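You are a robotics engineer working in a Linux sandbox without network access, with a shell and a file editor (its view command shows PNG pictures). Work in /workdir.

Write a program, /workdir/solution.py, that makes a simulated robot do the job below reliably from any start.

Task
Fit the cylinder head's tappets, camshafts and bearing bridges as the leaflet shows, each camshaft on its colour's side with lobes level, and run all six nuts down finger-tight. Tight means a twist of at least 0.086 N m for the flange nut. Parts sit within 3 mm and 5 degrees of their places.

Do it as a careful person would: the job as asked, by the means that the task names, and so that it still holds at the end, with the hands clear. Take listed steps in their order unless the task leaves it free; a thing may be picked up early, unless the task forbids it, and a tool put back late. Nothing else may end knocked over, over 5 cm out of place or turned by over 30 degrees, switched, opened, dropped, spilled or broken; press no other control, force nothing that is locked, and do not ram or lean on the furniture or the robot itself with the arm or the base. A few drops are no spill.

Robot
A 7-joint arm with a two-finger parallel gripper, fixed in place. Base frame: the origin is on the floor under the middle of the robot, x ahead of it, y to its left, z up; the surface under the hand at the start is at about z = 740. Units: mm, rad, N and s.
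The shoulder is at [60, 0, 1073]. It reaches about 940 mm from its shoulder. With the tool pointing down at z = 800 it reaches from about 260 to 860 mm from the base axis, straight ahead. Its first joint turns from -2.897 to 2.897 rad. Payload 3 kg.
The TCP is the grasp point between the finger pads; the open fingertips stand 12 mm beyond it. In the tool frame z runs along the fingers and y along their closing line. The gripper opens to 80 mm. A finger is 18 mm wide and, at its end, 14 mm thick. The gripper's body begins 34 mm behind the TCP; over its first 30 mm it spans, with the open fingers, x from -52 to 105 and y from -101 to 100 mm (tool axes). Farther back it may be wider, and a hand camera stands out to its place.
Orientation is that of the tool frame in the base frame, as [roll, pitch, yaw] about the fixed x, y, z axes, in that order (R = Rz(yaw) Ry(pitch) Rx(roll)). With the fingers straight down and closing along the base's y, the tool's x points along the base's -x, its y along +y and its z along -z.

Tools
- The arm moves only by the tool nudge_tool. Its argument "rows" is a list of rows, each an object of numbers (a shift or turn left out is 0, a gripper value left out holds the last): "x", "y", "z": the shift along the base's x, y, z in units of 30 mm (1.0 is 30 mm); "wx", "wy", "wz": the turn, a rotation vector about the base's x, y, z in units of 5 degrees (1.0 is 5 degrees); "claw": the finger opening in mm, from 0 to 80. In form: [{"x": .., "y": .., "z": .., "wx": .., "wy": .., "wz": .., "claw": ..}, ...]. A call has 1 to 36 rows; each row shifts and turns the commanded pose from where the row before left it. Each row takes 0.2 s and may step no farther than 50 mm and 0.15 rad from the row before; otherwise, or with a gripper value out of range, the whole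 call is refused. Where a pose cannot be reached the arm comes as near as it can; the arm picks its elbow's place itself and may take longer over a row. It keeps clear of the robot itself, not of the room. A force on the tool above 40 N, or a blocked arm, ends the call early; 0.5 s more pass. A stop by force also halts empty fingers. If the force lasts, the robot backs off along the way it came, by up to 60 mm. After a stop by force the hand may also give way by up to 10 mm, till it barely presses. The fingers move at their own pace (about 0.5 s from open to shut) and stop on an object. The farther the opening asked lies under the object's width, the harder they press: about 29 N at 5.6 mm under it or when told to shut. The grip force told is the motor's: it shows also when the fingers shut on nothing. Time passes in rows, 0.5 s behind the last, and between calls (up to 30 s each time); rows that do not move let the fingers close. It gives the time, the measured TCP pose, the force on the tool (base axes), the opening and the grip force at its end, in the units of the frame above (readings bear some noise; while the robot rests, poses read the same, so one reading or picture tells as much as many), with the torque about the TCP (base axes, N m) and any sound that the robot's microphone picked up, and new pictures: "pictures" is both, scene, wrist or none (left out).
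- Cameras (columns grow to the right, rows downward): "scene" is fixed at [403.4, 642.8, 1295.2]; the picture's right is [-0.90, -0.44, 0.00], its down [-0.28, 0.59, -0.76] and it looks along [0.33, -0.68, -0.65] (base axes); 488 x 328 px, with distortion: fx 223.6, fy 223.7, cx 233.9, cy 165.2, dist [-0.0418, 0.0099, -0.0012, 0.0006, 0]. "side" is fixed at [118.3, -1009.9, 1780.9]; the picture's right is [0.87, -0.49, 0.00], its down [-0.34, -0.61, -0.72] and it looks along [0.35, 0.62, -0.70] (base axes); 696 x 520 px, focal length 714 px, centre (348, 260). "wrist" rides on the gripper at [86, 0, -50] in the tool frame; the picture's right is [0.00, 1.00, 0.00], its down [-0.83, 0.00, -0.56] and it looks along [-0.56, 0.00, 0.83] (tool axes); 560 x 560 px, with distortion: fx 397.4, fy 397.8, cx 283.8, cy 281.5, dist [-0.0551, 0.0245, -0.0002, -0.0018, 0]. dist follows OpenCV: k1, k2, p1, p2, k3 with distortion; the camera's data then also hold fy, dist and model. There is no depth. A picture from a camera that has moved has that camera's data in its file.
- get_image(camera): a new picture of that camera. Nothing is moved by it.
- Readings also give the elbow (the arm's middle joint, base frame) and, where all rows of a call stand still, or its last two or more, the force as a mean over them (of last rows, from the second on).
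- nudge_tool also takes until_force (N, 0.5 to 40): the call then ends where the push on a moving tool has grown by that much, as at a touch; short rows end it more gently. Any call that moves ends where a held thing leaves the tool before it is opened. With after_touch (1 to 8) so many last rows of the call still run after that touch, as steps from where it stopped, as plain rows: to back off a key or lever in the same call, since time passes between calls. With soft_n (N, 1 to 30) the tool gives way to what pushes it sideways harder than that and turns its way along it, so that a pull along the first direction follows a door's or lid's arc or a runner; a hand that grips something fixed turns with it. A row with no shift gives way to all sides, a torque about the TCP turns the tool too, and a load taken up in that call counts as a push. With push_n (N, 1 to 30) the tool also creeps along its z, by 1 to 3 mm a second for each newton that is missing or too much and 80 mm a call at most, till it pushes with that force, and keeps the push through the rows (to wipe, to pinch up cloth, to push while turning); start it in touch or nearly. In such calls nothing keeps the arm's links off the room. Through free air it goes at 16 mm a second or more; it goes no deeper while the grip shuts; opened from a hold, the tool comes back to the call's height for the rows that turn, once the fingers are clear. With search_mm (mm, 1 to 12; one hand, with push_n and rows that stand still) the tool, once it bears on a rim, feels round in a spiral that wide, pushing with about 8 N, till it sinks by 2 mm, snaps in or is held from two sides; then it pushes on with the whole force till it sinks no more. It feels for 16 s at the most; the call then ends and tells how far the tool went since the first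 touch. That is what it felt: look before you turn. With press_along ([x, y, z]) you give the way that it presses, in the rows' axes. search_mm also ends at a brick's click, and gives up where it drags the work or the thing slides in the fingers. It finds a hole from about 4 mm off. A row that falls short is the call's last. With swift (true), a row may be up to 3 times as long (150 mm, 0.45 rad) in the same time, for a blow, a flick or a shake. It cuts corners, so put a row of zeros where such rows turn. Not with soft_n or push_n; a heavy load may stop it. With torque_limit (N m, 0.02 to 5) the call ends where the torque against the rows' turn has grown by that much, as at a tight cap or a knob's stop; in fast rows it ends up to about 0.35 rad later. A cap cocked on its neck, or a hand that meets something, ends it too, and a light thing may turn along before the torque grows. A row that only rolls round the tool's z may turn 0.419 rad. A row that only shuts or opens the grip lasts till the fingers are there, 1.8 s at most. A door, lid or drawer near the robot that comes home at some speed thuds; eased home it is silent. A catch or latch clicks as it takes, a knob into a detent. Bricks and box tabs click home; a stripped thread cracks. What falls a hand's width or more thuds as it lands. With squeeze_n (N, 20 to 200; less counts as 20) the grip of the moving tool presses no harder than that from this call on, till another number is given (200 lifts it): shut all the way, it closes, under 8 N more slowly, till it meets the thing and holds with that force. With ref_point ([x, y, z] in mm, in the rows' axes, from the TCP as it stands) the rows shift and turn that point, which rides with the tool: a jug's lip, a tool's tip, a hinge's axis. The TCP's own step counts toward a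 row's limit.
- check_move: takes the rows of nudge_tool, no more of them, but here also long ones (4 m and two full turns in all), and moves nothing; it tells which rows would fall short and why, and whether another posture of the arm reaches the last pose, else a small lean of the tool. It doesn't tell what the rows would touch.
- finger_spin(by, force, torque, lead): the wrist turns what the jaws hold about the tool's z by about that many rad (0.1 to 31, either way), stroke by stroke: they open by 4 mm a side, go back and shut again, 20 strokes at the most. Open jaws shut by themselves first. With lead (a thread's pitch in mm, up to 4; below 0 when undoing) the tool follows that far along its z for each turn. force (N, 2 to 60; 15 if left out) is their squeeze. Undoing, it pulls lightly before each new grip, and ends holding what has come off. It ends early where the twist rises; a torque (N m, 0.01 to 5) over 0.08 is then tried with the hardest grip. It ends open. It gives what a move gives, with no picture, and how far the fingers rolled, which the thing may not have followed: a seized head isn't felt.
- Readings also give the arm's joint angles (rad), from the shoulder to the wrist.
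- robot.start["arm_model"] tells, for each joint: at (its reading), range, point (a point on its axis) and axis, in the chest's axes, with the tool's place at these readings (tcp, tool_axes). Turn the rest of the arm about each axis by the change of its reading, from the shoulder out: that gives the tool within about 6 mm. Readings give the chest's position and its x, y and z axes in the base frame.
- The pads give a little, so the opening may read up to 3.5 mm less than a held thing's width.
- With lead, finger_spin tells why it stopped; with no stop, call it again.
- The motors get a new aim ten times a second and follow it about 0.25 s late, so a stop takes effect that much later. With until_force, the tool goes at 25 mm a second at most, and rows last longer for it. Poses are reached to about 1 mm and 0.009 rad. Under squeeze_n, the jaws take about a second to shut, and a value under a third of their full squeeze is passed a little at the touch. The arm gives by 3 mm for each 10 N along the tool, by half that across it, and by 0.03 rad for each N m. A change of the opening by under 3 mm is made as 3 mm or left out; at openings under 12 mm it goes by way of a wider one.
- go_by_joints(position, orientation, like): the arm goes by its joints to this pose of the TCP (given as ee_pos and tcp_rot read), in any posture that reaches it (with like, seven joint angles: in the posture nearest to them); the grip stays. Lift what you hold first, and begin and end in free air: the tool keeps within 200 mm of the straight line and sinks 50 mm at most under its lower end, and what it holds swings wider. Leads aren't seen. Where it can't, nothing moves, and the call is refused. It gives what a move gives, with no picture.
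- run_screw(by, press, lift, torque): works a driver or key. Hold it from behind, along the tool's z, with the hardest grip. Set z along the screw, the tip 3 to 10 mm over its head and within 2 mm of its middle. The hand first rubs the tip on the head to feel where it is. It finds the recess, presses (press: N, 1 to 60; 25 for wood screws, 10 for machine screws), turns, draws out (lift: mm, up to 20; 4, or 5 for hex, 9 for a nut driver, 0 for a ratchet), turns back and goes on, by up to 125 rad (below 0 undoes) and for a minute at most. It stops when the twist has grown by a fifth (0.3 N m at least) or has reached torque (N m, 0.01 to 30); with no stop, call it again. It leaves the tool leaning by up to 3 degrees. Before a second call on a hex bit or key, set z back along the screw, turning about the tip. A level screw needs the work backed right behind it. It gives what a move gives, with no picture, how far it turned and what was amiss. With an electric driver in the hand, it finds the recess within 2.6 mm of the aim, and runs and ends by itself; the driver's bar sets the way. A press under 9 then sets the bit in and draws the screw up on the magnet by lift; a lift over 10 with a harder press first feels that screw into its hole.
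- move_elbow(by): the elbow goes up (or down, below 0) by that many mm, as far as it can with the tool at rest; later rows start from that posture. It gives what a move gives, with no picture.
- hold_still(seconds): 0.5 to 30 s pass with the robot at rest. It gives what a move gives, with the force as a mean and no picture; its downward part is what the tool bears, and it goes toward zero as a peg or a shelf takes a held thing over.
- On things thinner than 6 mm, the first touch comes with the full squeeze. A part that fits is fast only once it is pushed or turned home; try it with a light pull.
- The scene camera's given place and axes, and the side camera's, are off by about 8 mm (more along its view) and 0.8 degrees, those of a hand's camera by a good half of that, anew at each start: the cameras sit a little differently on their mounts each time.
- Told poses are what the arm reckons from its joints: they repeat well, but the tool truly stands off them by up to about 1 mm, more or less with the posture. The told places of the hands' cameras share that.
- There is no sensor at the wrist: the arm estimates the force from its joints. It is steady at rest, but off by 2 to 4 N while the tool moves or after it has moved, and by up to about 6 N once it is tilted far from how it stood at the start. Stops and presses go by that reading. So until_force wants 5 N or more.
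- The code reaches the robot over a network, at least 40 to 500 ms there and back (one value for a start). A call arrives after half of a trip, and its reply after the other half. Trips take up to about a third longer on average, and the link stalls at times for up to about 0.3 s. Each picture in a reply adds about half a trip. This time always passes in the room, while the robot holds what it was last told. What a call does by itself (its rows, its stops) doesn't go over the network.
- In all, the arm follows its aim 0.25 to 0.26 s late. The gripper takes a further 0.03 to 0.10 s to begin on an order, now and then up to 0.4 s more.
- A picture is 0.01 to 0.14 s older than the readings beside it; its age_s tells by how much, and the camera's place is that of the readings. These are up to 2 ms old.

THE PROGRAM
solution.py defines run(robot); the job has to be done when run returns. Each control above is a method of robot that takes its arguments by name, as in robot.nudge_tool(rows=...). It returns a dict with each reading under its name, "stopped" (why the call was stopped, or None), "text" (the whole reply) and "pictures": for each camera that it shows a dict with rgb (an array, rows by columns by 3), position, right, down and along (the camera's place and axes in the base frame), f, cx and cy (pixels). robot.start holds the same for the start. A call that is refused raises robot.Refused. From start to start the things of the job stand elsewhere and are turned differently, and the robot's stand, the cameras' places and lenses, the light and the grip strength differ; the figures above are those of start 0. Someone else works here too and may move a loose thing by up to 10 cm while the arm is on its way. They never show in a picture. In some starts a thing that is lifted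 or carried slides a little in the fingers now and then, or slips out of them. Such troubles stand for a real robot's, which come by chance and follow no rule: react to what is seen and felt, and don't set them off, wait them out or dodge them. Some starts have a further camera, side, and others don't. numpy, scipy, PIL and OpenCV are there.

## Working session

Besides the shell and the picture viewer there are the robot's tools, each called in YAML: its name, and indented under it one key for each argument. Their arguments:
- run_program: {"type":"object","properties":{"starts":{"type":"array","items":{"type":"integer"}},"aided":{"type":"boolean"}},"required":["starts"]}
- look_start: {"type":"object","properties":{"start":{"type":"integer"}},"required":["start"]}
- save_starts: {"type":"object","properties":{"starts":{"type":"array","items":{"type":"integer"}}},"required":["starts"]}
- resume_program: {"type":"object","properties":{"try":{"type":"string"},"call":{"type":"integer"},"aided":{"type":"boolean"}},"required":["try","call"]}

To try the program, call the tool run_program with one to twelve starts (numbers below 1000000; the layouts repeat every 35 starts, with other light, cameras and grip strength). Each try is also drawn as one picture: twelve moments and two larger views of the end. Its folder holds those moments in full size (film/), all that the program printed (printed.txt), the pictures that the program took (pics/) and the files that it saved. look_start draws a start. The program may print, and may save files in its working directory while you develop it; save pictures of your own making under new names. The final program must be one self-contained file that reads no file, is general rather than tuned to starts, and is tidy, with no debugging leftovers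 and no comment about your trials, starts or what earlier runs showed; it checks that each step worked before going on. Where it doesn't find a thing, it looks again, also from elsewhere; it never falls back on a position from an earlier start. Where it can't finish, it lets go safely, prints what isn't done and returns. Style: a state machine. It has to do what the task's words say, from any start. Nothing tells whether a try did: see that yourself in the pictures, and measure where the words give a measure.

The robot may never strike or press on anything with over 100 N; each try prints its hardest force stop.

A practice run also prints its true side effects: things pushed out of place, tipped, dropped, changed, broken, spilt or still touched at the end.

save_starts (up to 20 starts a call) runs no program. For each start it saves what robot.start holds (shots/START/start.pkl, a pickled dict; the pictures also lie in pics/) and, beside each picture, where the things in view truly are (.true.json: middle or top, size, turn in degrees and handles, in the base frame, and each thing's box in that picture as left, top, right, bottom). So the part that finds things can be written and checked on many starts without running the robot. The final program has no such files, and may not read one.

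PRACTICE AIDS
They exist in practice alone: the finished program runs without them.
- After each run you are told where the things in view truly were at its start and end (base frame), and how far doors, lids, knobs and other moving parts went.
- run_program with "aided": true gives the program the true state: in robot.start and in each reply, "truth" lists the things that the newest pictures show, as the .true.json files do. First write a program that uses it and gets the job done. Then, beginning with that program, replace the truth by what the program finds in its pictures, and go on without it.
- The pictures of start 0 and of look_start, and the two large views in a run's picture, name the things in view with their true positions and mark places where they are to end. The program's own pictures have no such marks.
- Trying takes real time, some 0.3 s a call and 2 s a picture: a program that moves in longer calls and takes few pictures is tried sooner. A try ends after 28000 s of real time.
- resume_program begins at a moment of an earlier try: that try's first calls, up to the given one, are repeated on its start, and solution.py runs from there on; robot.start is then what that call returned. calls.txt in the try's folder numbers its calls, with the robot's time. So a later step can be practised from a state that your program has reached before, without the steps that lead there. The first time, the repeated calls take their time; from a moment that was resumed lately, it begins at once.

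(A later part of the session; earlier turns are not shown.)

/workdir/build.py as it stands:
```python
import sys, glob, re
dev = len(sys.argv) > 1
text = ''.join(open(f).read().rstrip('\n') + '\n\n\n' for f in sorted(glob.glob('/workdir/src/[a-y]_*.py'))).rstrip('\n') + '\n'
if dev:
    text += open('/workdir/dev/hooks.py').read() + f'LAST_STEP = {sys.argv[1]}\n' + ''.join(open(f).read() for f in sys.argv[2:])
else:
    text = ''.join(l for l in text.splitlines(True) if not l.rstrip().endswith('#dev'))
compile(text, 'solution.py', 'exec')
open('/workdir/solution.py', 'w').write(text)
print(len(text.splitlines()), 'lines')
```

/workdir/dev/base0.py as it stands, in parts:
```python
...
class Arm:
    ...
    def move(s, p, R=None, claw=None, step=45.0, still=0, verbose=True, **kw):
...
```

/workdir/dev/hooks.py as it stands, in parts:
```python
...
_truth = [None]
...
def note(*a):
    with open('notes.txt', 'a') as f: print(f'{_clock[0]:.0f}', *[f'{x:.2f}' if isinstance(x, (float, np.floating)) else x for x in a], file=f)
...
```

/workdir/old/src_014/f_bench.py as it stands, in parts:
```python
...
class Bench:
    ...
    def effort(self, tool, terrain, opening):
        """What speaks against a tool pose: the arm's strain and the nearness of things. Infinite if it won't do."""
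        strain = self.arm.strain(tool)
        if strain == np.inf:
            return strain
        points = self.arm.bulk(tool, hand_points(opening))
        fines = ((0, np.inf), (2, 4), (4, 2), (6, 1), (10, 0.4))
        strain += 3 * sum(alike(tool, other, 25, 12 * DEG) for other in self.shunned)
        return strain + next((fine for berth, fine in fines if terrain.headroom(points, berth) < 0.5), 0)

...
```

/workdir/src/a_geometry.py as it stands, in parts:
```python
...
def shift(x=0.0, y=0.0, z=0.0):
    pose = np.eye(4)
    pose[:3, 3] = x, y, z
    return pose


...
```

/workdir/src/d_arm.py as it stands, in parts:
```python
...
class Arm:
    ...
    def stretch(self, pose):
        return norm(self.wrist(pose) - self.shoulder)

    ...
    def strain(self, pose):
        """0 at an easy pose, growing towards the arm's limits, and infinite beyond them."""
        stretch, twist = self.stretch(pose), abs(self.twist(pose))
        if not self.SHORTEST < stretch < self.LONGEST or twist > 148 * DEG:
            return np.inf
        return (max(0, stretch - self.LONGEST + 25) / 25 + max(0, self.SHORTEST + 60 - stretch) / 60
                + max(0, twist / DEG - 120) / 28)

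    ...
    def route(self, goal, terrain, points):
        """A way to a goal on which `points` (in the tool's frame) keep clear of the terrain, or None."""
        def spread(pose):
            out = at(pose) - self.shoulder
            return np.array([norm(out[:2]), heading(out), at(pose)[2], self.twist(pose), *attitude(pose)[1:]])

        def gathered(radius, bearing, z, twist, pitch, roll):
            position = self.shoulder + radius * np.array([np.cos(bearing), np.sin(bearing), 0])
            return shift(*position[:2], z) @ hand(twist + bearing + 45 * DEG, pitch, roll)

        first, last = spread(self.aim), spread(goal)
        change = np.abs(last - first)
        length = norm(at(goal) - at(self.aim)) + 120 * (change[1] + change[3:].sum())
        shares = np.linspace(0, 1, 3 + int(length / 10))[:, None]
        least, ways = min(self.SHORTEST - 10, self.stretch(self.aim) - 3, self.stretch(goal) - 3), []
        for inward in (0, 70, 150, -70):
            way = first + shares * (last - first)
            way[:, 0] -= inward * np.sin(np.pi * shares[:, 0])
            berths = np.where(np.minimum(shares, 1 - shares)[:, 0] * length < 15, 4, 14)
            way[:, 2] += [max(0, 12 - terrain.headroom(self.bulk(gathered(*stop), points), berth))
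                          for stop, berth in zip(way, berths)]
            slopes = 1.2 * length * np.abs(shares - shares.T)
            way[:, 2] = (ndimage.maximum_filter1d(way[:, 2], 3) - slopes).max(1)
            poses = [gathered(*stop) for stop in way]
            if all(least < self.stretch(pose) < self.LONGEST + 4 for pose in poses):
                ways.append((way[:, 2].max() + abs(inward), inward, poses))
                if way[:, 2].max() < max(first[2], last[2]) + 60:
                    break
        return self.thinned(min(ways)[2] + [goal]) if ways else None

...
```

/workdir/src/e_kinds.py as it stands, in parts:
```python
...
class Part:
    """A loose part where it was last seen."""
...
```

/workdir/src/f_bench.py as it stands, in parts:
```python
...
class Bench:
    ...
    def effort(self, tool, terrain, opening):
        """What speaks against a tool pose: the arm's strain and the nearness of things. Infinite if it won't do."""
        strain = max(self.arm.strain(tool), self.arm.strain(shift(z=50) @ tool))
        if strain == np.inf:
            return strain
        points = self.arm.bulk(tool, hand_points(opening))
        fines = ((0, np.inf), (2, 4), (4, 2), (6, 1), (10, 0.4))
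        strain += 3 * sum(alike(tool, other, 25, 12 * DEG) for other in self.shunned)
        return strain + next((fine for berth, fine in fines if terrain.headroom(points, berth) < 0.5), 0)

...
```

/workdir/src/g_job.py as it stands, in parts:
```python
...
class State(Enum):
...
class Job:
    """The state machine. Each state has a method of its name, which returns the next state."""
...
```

run_program:
  starts: [380]
  aided: true

```text
start 380: the program ran to its end; ended at 74 s after 335 calls; force stops 0; side effects: none; picture: runs/015_start380/film.png
truly, at the start (base frame, mm): blue inlet camshaft middle [804.0, -37.0, 781.0], turned -49.0 degrees; wide bucket tappet middle [235.0, 489.0, 753.0], turned -22.0 degrees; wide bucket tappet middle [485.0, 346.0, 753.0], turned -57.0 degrees; wide bucket tappet middle [540.0, 518.0, 753.0], turned -63.0 degrees; wide bucket tappet middle [399.0, 409.0, 753.0], turned -77.0 degrees; red exhaust camshaft middle [859.0, 11.0, 781.0], turned -49.0 degrees; narrow bucket tappet middle [284.0, 460.0, 753.0], turned -60.0 degrees; narrow bucket tappet middle [389.0, 344.0, 753.0], turned -34.0 degrees; narrow bucket tappet middle [506.0, 566.0, 753.0], turned -40.0 degrees; narrow bucket tappet middle [465.0, 493.0, 753.0], turned -33.0 degrees; bearing bridge middle [183.0, 380.0, 751.0], turned -67.0 degrees; bearing bridge middle [283.0, 325.0, 751.0], turned -39.0 degrees; bearing bridge middle [391.0, 237.0, 751.0], turned -19.0 degrees; flange nut middle [499.0, 5.0, 746.0], turned -61.0 degrees; flange nut middle [603.0, -103.0, 746.0], turned -79.0 degrees; flange nut middle [664.0, -85.0, 746.0], turned -58.0 degrees
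truly, at the end (base frame, mm): blue inlet camshaft middle [804.0, -37.0, 781.0], turned -49.0 degrees; wide bucket tappet middle [235.0, 489.0, 753.0], turned -22.0 degrees; wide bucket tappet middle [485.0, 346.0, 753.0], turned -57.0 degrees; wide bucket tappet middle [540.0, 518.0, 753.0], turned -63.0 degrees; wide bucket tappet middle [399.0, 409.0, 753.0], turned -77.0 degrees; red exhaust camshaft middle [859.0, 11.0, 781.0], turned -49.0 degrees; narrow bucket tappet middle [284.0, 460.0, 753.0], turned -60.0 degrees; narrow bucket tappet middle [389.0, 344.0, 753.0], turned -34.0 degrees; narrow bucket tappet middle [506.0, 566.0, 753.0], turned -40.0 degrees; narrow bucket tappet middle [465.0, 493.0, 753.0], turned -33.0 degrees; bearing bridge middle [183.0, 380.0, 751.0], turned -67.0 degrees; bearing bridge middle [283.0, 325.0, 751.0], turned -39.0 degrees; bearing bridge middle [391.0, 237.0, 751.0], turned -19.0 degrees; flange nut middle [499.0, 5.0, 746.0], turned -61.0 degrees; flange nut middle [603.0, -103.0, 746.0], turned -79.0 degrees; flange nut middle [664.0, -85.0, 746.0], turned -58.0 degrees
0.0 rad; no clear posture reaches the l
800 -22 0 last ok 132 r 220 row 4 (row 4: the arm would meet the robot's body; short by 5.0 mm and 0.0 rad; no clear posture reaches the l
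800 22 -45 last ok 192 r 184 row 4 (row 4: the arm would meet the robot's body; short by 9.0 mm and 0.0 rad; another posture of the arm rea
850 0 0 last ok 187 r 268 row 4 (row 4: the arm would meet the robot's body; short by 5.0 mm and 0.0 rad; another posture of the arm rea
850 0 100 last ok 187 r 268 row 5 (row 5: the arm would meet the robot's body; short by 11.0 mm and 0.0 rad; another posture of the arm re
850 0 -100 last ok 187 r 268 row 5 (row 5: the arm would meet the robot's body; short by 5.0 mm and 0.0 rad; another posture of the arm rea
850 -22 -45 last ok 84 r 208 row 4 (row 4: joint 4, 5 at its end (1 is at the shoulder); short by 7.0 mm and 0.0 rad; no clear posture reac
850 22 135 last ok 169 r 310 row 5 (row 5: joint 5 at its end (1 is at the shoulder); short by 8.0 mm and 0.0 rad; another posture of the a
850 -22 0 last ok 159 r 280 row 4 (row 4: joint 4 at its end (1 is at the shoulder); short by 6.0 mm and 0.0 rad; another posture of the a
850 22 -45 last ok 198 r 196 row 4 (row 4: joint 4 at its end (1 is at the shoulder); short by 19.0 mm and 0.0 rad; no clear posture reache
900 0 0 last ok 189 r 268 row 4 (row 4: the arm would meet the robot's body; short by 5.0 mm and 0.0 rad; another posture of the arm rea
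900 0 100 last ok 189 r 268 row 5 (row 5: the arm would meet the robot's body; short by 5.0 mm and 0.0 rad; another posture of the arm rea
900 0 -100 last ok 189 r 268 row 5 (row 5: the arm would meet the robot's body; short by 16.0 mm and 0.0 rad; another posture of the arm re
900 -22 -45 last ok 163 r 316 row 4 (row 4: joint 4 at its end (1 is at the shoulder); short by 5.0 mm and 0.0 rad; another posture of the a
900 22 135 last ok 169 r 322 row 5 (row 5: the arm would meet the robot's body; short by 6.0 mm and 0.0 rad; another posture of the arm rea
900 -22 0 last ok 175 r 304 row 4 (row 4: joint 4 at its end (1 is at the shoulder); short by 5.0 mm and 0.0 rad; another posture of the a
900 22 -45 last ok 187 r 178 row 4 (row 4: the arm would meet the robot's body; short by 4.0 mm and 0.0 rad; no clear posture reaches the l
['stopped', 'text', 'time', 'ee_pos', 'tcp_rot', 'force', 'mean force', 'ft_torque', 'gripper_width', 'gripper_force', 'joint angles', 'elbow', 'chest position', 'chest axes', 'fingers rolled', 'strokes', 'truth', 'pictures'] 0.0
```

```bash
cd /workdir && python3 - <<'E'
def sub(f,a,b,n=1):
    s=open(f).read(); assert s.count(a)==n,(f,a,s.count(a)); open(f,'w').write(s.replace(a,b))
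sub('src/f_bench.py','''        strain = max(self.arm.strain(tool), self.arm.strain(shift(z=50) @ tool))
        if strain == np.inf:
            return strain
''','''        strain = self.arm.strain(tool)
        if strain == np.inf or self.arm.stretch(shift(z=50) @ tool) < self.arm.SHORTEST - 26:
            return np.inf
''')
sub('src/d_arm.py',"min(self.SHORTEST - 10, self.stretch(self.aim) - 3, self.stretch(goal) - 3), []","min(self.SHORTEST, self.stretch(self.aim), self.stretch(goal)) - 15, []")
E
(timeout 550 python3 dev/t_plan.py $(seq 0 17) > /tmp/p1.txt 2>&1 & timeout 550 python3 dev/t_plan.py $(seq 18 34) > /tmp/p2.txt 2>&1; wait); cut -c1-200 /tmp/p1.txt /tmp/p2.txt
cat > dev/x_cam.py <<'E'
_survey = Job.survey
def _survey2(self):
    s = _survey(self)
    for seat in self.bench.seats:
        if seat.step < 4: seat.filled = True
    return s
Job.survey = _survey2
_carry = Job.carry
_mh = Job.measure_held
def _mh2(self, view):
    _mh(self, view)
    if self.move.part.kind.rolls_in_seat: note('wrench', self.arm.reply['force'], np.array(self.arm.reply['ft_torque']) @ view.tool[:3, :3] * 1000, self.arm.reply['gripper_force'], ' '.join(f"{t['name'][0]}{t['tilt']}" for t in _truth[0] or () if 'camshaft' in t['name']))
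Job.measure_held = _mh2
_insp = Job.inspect
_forced = []
def _insp2(self):
    s = _insp(self)
    if self.step in (5, None) or s is State.WITHDRAW:
        for seat in self.bench.seats:
            tag = (seat.kind.name, self.step if s is not State.WITHDRAW else 9)
            if seat.kind.rolls_in_seat and seat.filled and tag not in _forced and (s is State.WITHDRAW) == ('red' in tag[0]):
                _forced.append(tag); seat.filled = False; self.step = 4
                self.bench.loose.append(Part(seat.kind, self.bench.head @ seat.pose, score=3, seat=seat))
                return State.CHOOSE
    return s
Job.inspect = _insp2
E
python3 build.py 5 dev/x_cam.py
```

```text
6 3 CAM c3.1 b15.7 r-12
12 3 CAM c3.1 b15.7 r-12
14 3 STUCK nut [array([110., -77.])]
19 5 low nut 211
23 3 CAM c3.9 b15.2 r-18
27 3 bridge[-140.  -33.] c17.1 p-30 r0 y-100 ASIDE push
28 4 bridge[-145.  -14.] c15.9 p-30 r-0 y-100 ASIDE push
30 4 bridge[-141.  -81.] c15.4 p-22 r0 y-72 ASIDE drag; low bridge 200
2027 lines
```

run_program:
  starts: [355,377,373,380,142,356]
  aided: true

```text
start 355: the program ran to its end; ended at 318 s after 209 calls; force stops 0; side effects: none; picture: runs/016_start355/film.png
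truly, at the start (base frame, mm): blue inlet camshaft middle [706.0, 178.0, 781.0], turned -52.0 degrees; wide bucket tappet middle [160.0, 641.0, 753.0], turned -16.0 degrees; wide bucket tappet middle [478.0, 557.0, 753.0], turned -24.0 degrees; wide bucket tappet middle [414.0, 631.0, 753.0], turned -70.0 degrees; wide bucket tappet middle [396.0, 548.0, 753.0], turned -67.0 degrees; red exhaust camshaft middle [764.0, 224.0, 781.0], turned -52.0 degrees; narrow bucket tappet middle [294.0, 629.0, 753.0], turned -16.0 degrees; narrow bucket tappet middle [444.0, 497.0, 753.0], turned -49.0 degrees; narrow bucket tappet middle [216.0, 708.0, 753.0], turned -76.0 degrees; narrow bucket tappet middle [285.0, 550.0, 753.0], turned -51.0 degrees; bearing bridge middle [134.0, 541.0, 751.0], turned -41.0 degrees; bearing bridge middle [186.0, 490.0, 751.0], turned -33.0 degrees; bearing bridge middle [282.0, 424.0, 751.0], turned -70.0 degrees; flange nut middle [491.0, 170.0, 746.0], turned -65.0 degrees; flange nut middle [557.0, 168.0, 746.0], turned -11.0 degrees; flange nut middle [563.0, 92.0, 746.0], turned -8.0 degrees
truly, at the end (base frame, mm): blue inlet camshaft middle [497.0, 373.0, 864.0], turned -45.0 degrees; wide bucket tappet middle [160.0, 641.0, 753.0], turned -16.0 degrees; wide bucket tappet middle [478.0, 557.0, 753.0], turned -24.0 degrees; wide bucket tappet middle [414.0, 631.0, 753.0], turned -70.0 degrees; wide bucket tappet middle [396.0, 548.0, 753.0], turned -67.0 degrees; red exhaust camshaft middle [441.0, 316.0, 864.0], turned -45.0 degrees; narrow bucket tappet middle [294.0, 629.0, 753.0], turned -16.0 degrees; narrow bucket tappet middle [444.0, 497.0, 753.0], turned -49.0 degrees; narrow bucket tappet middle [216.0, 708.0, 753.0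], turned -76.0 degrees; narrow bucket tappet middle [285.0, 550.0, 753.0], turned -51.0 degrees; bearing bridge middle [478.0, 336.0, 875.0], turned 135.0 degrees; bearing bridge middle [548.0, 265.0, 875.0], turned -45.0 degrees; bearing bridge middle [407.0, 406.0, 875.0], turned -45.0 degrees; flange nut middle [491.0, 170.0, 746.0], turned -65.0 degrees; flange nut middle [557.0, 168.0, 746.0], turned -11.0 degrees; flange nut middle [563.0, 92.0, 746.0], turned -8.0 degrees
Not done: the nut at [  0. -69.] mm from the middle of the head.
Not done: the nut at [ 0. 69.] mm from the middle of the head.
Not done: the nut at [-100.  -69.] mm from the middle of the head.
Not done: the nut at [-100.   69.] mm from the middle of the head.
Not done: the nut at [100. -69.] mm from the middle of the head.
Not done: the nut at [100.  69.] mm from the middle of the head.

start 377: the program ran to its end; ended at 318 s after 206 calls; force stops 0; side effects: none; picture: runs/016_start377/film.png
truly, at the start (base frame, mm): blue inlet camshaft middle [766.0, 132.0, 781.0], turned -56.0 degrees; wide bucket tappet middle [351.0, 441.0, 753.0], turned -49.0 degrees; wide bucket tappet middle [373.0, 378.0, 753.0], turned -43.0 degrees; wide bucket tappet middle [388.0, 475.0, 753.0], turned -43.0 degrees; wide bucket tappet middle [494.0, 499.0, 753.0], turned -75.0 degrees; red exhaust camshaft middle [827.0, 173.0, 781.0], turned -56.0 degrees; narrow bucket tappet middle [402.0, 589.0, 753.0], turned -42.0 degrees; narrow bucket tappet middle [428.0, 440.0, 753.0], turned -51.0 degrees; narrow bucket tappet middle [438.0, 694.0, 753.0], turned -46.0 degrees; narrow bucket tappet middle [461.0, 549.0, 753.0], turned -65.0 degrees; bearing bridge middle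 [224.0, 465.0, 751.0], turned -67.0 degrees; bearing bridge middle [259.0, 366.0, 751.0], turned -48.0 degrees; bearing bridge middle [426.0, 341.0, 751.0], turned -47.0 degrees; flange nut middle [555.0, 55.0, 746.0], turned -74.0 degrees; flange nut middle [631.0, -25.0, 746.0], turned -43.0 degrees; flange nut middle [700.0, -97.0, 746.0], turned -41.0 degrees
truly, at the end (base frame, mm): blue inlet camshaft middle [568.0, 301.0, 864.0], turned -45.0 degrees; wide bucket tappet middle [351.0, 441.0, 753.0], turned -49.0 degrees; wide bucket tappet middle [373.0, 378.0, 753.0], turned -43.0 degrees; wide bucket tappet middle [388.0, 475.0, 753.0], turned -43.0 degrees; wide bucket tappet middle [494.0, 499.0, 753.0], turned -75.0 degrees; red exhaust camshaft middle [511.0, 245.0, 864.0], turned -45.0 degrees; narrow bucket tappet middle [402.0, 589.0, 753.0], turned -42.0 degrees; narrow bucket tappet middle [428.0, 440.0, 753.0], turned -51.0 degrees; narrow bucket tappet middle [438.0, 694.0, 753.0], turned -46.0 degrees; narrow bucket tappet middle [461.0, 549.0, 753.0], turned -65.0 degrees; bearing bridge middle [548.0, 266.0, 875.0], turned 135.0 degrees; bearing bridge middle [619.0, 195.0, 875.0], turned -45.0 degrees; bearing bridge middle [426.0, 341.0, 751.0], turned -47.0 degrees; flange nut middle [555.0, 55.0, 746.0], turned -74.0 degrees; flange nut middle [631.0, -25.0, 746.0], turned -43.0 degrees; flange nut middle [700.0, -97.0, 746.0], turned -41.0 degrees
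Not done: the bridge at [-100.    0.] mm from the middle of the head.
Not done: the nut at [  0. -69.] mm from the middle of the head.
Not done: the nut at [ 0. 69.] mm from the middle of the head.
Not done: the nut at [-100.  -69.] mm from the middle of the head.
Not done: the nut at [-100.   69.] mm from the middle of the head.
Not done: the nut at [100. -69.] mm from the middle of the head.
Not done: the nut at [100.  69.] mm from the middle of the head.

start 373: the program ran to its end; ended at 544 s after 248 calls; force stops 0; side effects: none; picture: runs/016_start373/film.png
truly, at the start (base frame, mm): blue inlet camshaft middle [660.0, 530.0, 781.0], turned 12.0 degrees; wide bucket tappet middle [111.0, 643.0, 753.0], turned -16.0 degrees; wide bucket tappet middle [114.0, 513.0, 753.0], turned 7.0 degrees; wide bucket tappet middle [66.0, 585.0, 753.0], turned -12.0 degrees; wide bucket tappet middle [250.0, 520.0, 753.0], turned 13.0 degrees; red exhaust camshaft middle [644.0, 602.0, 781.0], turned 12.0 degrees; narrow bucket tappet middle [31.0, 507.0, 753.0], turned 7.0 degrees; narrow bucket tappet middle [213.0, 587.0, 753.0], turned 5.0 degrees; narrow bucket tappet middle [21.0, 688.0, 753.0], turned -26.0 degrees; narrow bucket tappet middle [198.0, 514.0, 753.0], turned 15.0 degrees; bearing bridge middle [43.0, 371.0, 751.0], turned 12.0 degrees; bearing bridge middle [112.0, 380.0, 751.0], turned 10.0 degrees; bearing bridge middle [241.0, 368.0, 751.0], turned 27.0 degrees; flange nut middle [547.0, 444.0, 746.0], turned 15.0 degrees; flange nut middle [708.0, 357.0, 746.0], turned 7.0 degrees; flange nut middle [657.0, 367.0, 746.0], turned -1.0 degrees
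truly, at the end (base frame, mm): blue inlet camshaft middle [389.0, 515.0, 864.0], turned 0.0 degrees; wide bucket tappet middle [111.0, 643.0, 753.0], turned -16.0 degrees; wide bucket tappet middle [114.0, 513.0, 753.0], turned 7.0 degrees; wide bucket tappet middle [66.0, 585.0, 753.0], turned -12.0 degrees; wide bucket tappet middle [250.0, 520.0, 753.0], turned 13.0 degrees; red exhaust camshaft middle [774.0, 440.0, 761.0], turned 0.0 degrees; narrow bucket tappet middle [31.0, 507.0, 753.0], turned 7.0 degrees; narrow bucket tappet middle [213.0, 587.0, 753.0], turned 5.0 degrees; narrow bucket tappet middle [21.0, 688.0, 753.0], turned -26.0 degrees; narrow bucket tappet middle [198.0, 514.0, 753.0], turned 15.0 degrees; bearing bridge middle [43.0, 371.0, 751.0], turned 12.0 degrees; bearing bridge middle [112.0, 380.0, 751.0], turned 10.0 degrees; bearing bridge middle [269.0, 306.0, 751.0], turned 27.0 degrees; flange nut middle [547.0, 444.0, 746.0], turned 15.0 degrees; flange nut middle [708.0, 357.0, 746.0], turned 7.0 degrees; flange nut middle [657.0, 367.0, 746.0], turned -1.0 degrees
Not done: the red camshaft at [  0. -40.] mm from the middle of the head.
Not done: the bridge at [-100.    0.] mm from the middle of the head.
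Not done: the bridge at [0. 0.] mm from the middle of the head.
Not done: the bridge at [100.   0.] mm from the middle of the head.
Not done: the nut at [  0. -69.] mm from the middle of the head.
Not done: the nut at [ 0. 69.] mm from the middle of the head.
Not done: the nut at [-100.  -69.] mm from the middle of the head.
Not done: the nut at [-100.   69.] mm from the middle of the head.
Not done: the nut at [100. -69.] mm from the middle of the head.
Not done: the nut at [100.  69.] mm from the middle of the head.

start 380: the program ran to its end; ended at 356 s after 226 calls; force stops 0; side effects: none; picture: runs/016_start380/film.png
truly, at the start (base frame, mm): blue inlet camshaft middle [804.0, -37.0, 781.0], turned -49.0 degrees; wide bucket tappet middle [235.0, 489.0, 753.0], turned -22.0 degrees; wide bucket tappet middle [485.0, 346.0, 753.0], turned -57.0 degrees; wide bucket tappet middle [540.0, 518.0, 753.0], turned -63.0 degrees; wide bucket tappet middle [399.0, 409.0, 753.0], turned -77.0 degrees; red exhaust camshaft middle [859.0, 11.0, 781.0], turned -49.0 degrees; narrow bucket tappet middle [284.0, 460.0, 753.0], turned -60.0 degrees; narrow bucket tappet middle [389.0, 344.0, 753.0], turned -34.0 degrees; narrow bucket tappet middle [506.0, 566.0, 753.0], turned -40.0 degrees; narrow bucket tappet middle [465.0, 493.0, 753.0], turned -33.0 degrees; bearing bridge middle [183.0, 380.0, 751.0], turned -67.0 degrees; bearing bridge middle [283.0, 325.0, 751.0], turned -39.0 degrees; bearing bridge middle [391.0, 237.0, 751.0], turned -19.0 degrees; flange nut middle [499.0, 5.0, 746.0], turned -61.0 degrees; flange nut middle [603.0, -103.0, 746.0], turned -79.0 degrees; flange nut middle [664.0, -85.0, 746.0], turned -58.0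 degrees
truly, at the end (base frame, mm): blue inlet camshaft middle [569.0, 230.0, 864.0], turned -45.0 degrees; wide bucket tappet middle [235.0, 489.0, 753.0], turned -22.0 degrees; wide bucket tappet middle [485.0, 346.0, 753.0], turned -57.0 degrees; wide bucket tappet middle [540.0, 518.0, 753.0], turned -63.0 degrees; wide bucket tappet middle [399.0, 409.0, 753.0], turned -77.0 degrees; red exhaust camshaft middle [511.0, 175.0, 864.0], turned -45.0 degrees; narrow bucket tappet middle [284.0, 460.0, 753.0], turned -60.0 degrees; narrow bucket tappet middle [389.0, 344.0, 753.0], turned -34.0 degrees; narrow bucket tappet middle [506.0, 566.0, 753.0], turned -40.0 degrees; narrow bucket tappet middle [465.0, 493.0, 753.0], turned -33.0 degrees; bearing bridge middle [548.0, 194.0, 875.0], turned 135.0 degrees; bearing bridge middle [619.0, 124.0, 875.0], turned -45.0 degrees; bearing bridge middle [478.0, 265.0, 875.0], turned 135.0 degrees; flange nut middle [499.0, 5.0, 746.0], turned -61.0 degrees; flange nut middle [603.0, -103.0, 746.0], turned -79.0 degrees; flange nut middle [664.0, -85.0, 746.0], turned -58.0 degrees
Not done: the nut at [  0. -69.] mm from the middle of the head.
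Not done: the nut at [ 0. 69.] mm from the middle of the head.
Not done: the nut at [-100.  -69.] mm from the middle of the head.
Not done: the nut at [-100.   69.] mm from the middle of the head.
Not done: the nut at [100. -69.] mm from the middle of the head.
Not done: the nut at [100.  69.] mm from the middle of the head.

start 142: the program ran to its end; ended at 327 s after 216 calls; force stops 0; side effects: none; picture: runs/016_start142/film.png
truly, at the start (base frame, mm): blue inlet camshaft middle [691.0, 172.0, 781.0], turned -21.0 degrees; wide bucket tappet middle [213.0, 623.0, 753.0], turned -62.0 degrees; wide bucket tappet middle [301.0, 531.0, 753.0], turned -69.0 degrees; wide bucket tappet middle [345.0, 677.0, 753.0], turned -28.0 degrees; wide bucket tappet middle [514.0, 561.0, 753.0], turned -57.0 degrees; red exhaust camshaft middle [718.0, 241.0, 781.0], turned -21.0 degrees; narrow bucket tappet middle [282.0, 602.0, 753.0], turned -46.0 degrees; narrow bucket tappet middle [471.0, 526.0, 753.0], turned -48.0 degrees; narrow bucket tappet middle [224.0, 699.0, 753.0], turned -26.0 degrees; narrow bucket tappet middle [447.0, 603.0, 753.0], turned -25.0 degrees; bearing bridge middle [151.0, 503.0, 751.0], turned -55.0 degrees; bearing bridge middle [193.0, 472.0, 751.0], turned -42.0 degrees; bearing bridge middle [251.0, 388.0, 751.0], turned -22.0 degrees; flange nut middle [545.0, 151.0, 746.0], turned -74.0 degrees; flange nut middle [572.0, 44.0, 746.0], turned -37.0 degrees; flange nut middle [635.0, -21.0, 746.0], turned -73.0 degrees
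truly, at the end (base frame, mm): blue inlet camshaft middle [497.0, 373.0, 864.0], turned -45.0 degrees; wide bucket tappet middle [213.0, 623.0, 753.0], turned -62.0 degrees; wide bucket tappet middle [301.0, 531.0, 753.0], turned -69.0 degrees; wide bucket tappet middle [345.0, 677.0, 753.0], turned -28.0 degrees; wide bucket tappet middle [514.0, 561.0, 753.0], turned -57.0 degrees; red exhaust camshaft middle [441.0, 316.0, 864.0], turned -45.0 degrees; narrow bucket tappet middle [282.0, 602.0, 753.0], turned -46.0 degrees; narrow bucket tappet middle [471.0, 526.0, 753.0], turned -48.0 degrees; narrow bucket tappet middle [224.0, 699.0, 753.0], turned -26.0 degrees; narrow bucket tappet middle [447.0, 603.0, 753.0], turned -25.0 degrees; bearing bridge middle [548.0, 265.0, 875.0], turned -45.0 degrees; bearing bridge middle [478.0, 336.0, 875.0], turned 135.0 degrees; bearing bridge middle [406.0, 407.0, 875.0], turned -45.0 degrees; flange nut middle [545.0, 151.0, 746.0], turned -74.0 degrees; flange nut middle [572.0, 44.0, 746.0], turned -37.0 degrees; flange nut middle [635.0, -21.0, 746.0], turned -73.0 degrees
Not done: the nut at [  0. -69.] mm from the middle of the head.
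Not done: the nut at [ 0. 69.] mm from the middle of the head.
Not done: the nut at [-100.  -69.] mm from the middle of the head.
Not done: the nut at [-100.   69.] mm from the middle of the head.
Not done: the nut at [100. -69.] mm from the middle of the head.
Not done: the nut at [100.  69.] mm from the middle of the head.

start 356: the program ran to its end; ended at 446 s after 255 calls; force stops 0; side effects: none; picture: runs/016_start356/film.png
truly, at the start (base frame, mm): blue inlet camshaft middle [824.0, 109.0, 781.0], turned -58.0 degrees; wide bucket tappet middle [349.0, 518.0, 753.0], turned -48.0 degrees; wide bucket tappet middle [454.0, 499.0, 753.0], turned -70.0 degrees; wide bucket tappet middle [474.0, 637.0, 753.0], turned -26.0 degrees; wide bucket tappet middle [587.0, 450.0, 753.0], turned -62.0 degrees; red exhaust camshaft middle [887.0, 147.0, 781.0], turned -58.0 degrees; narrow bucket tappet middle [533.0, 483.0, 753.0], turned -60.0 degrees; narrow bucket tappet middle [528.0, 395.0, 753.0], turned -42.0 degrees; narrow bucket tappet middle [396.0, 587.0, 753.0], turned -47.0 degrees; narrow bucket tappet middle [497.0, 437.0, 753.0], turned -23.0 degrees; bearing bridge middle [273.0, 418.0, 751.0], turned -64.0 degrees; bearing bridge middle [348.0, 395.0, 751.0], turned -50.0 degrees; bearing bridge middle [429.0, 309.0, 751.0], turned -25.0 degrees; flange nut middle [653.0, 24.0, 746.0], turned -84.0 degrees; flange nut middle [685.0, -41.0, 746.0], turned -45.0 degrees; flange nut middle [806.0, -88.0, 746.0], turned -24.0 degrees
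truly, at the end (base frame, mm): blue inlet camshaft middle [639.0, 302.0, 864.0], turned -45.0 degrees; wide bucket tappet middle [349.0, 518.0, 753.0], turned -48.0 degrees; wide bucket tappet middle [454.0, 499.0, 753.0], turned -70.0 degrees; wide bucket tappet middle [474.0, 637.0, 753.0], turned -26.0 degrees; wide bucket tappet middle [587.0, 450.0, 753.0], turned -62.0 degrees; red exhaust camshaft middle [582.0, 245.0, 864.0], turned -45.0 degrees; narrow bucket tappet middle [533.0, 483.0, 753.0], turned -60.0 degrees; narrow bucket tappet middle [528.0, 395.0, 753.0], turned -42.0 degrees; narrow bucket tappet middle [396.0, 587.0, 753.0], turned -47.0 degrees; narrow bucket tappet middle [497.0, 437.0, 753.0], turned -23.0 degrees; bearing bridge middle [619.0, 265.0, 875.0], turned 135.0 degrees; bearing bridge middle [689.0, 195.0, 875.0], turned -45.0 degrees; bearing bridge middle [548.0, 336.0, 875.0], turned -45.0 degrees; flange nut middle [653.0, 24.0, 746.0], turned -84.0 degrees; flange nut middle [685.0, -41.0, 746.0], turned -45.0 degrees; flange nut middle [806.0, -88.0, 746.0], turned -24.0 degrees
Not done: the red camshaft at [  0. -40.] mm from the middle of the head.
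Not done: the nut at [  0. -69.] mm from the middle of the head.
Not done: the nut at [ 0. 69.] mm from the middle of the head.
Not done: the nut at [-100.  -69.] mm from the middle of the head.
Not done: the nut at [-100.   69.] mm from the middle of the head.
Not done: the nut at [100. -69.] mm from the middle of the head.
Not done: the nut at [100.  69.] mm from the middle of the head.
```

```bash
cd /workdir && ls runs | tail -8 && wc -l src/* && cat ev && cat n
```

```text
014_start381
015_start380
016_start142
016_start355
016_start356
016_start373
016_start377
016_start380
  169 src/a_geometry.py
  144 src/b_shapes.py
  356 src/c_vision.py
  239 src/d_arm.py
  239 src/e_kinds.py
  314 src/f_bench.py
  495 src/g_job.py
 1956 total
#!/bin/bash
# ev run from to width: only the troubles
awk -v a=${2:-0} -v b=${3:-99999} '$1>=a && $1<=b' /workdir/runs/$1/notes.txt | grep -E "LOST|MISSED|leads|examined|aside|GIVEUP|== SEARCH|== PUT_BACK|limit|undo|no way" | sed 's/  */ /g; s/\[ /[/g; s/\. / /g; s/\.\]/]/g' | awk '/no way/{if(w++)next} !/no way/{w=0} {print}' | sed -E 's/(leads|examined)( [^|]*\|[^|]*)\|.*/\1\2/' | cut -c1-${4:-130}
#!/bin/bash
# n run from to : notes between robot times
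awk -v a=${2:-0} -v b=${3:-99999} '$1>=a && $1<=b' /workdir/runs/$1/notes.txt | grep -v '==' | sed 's/the force on the tool changed.*/TOUCH/; s/  */ /g; s/\[ /[/g' | cut -c1-${4:-170}
```

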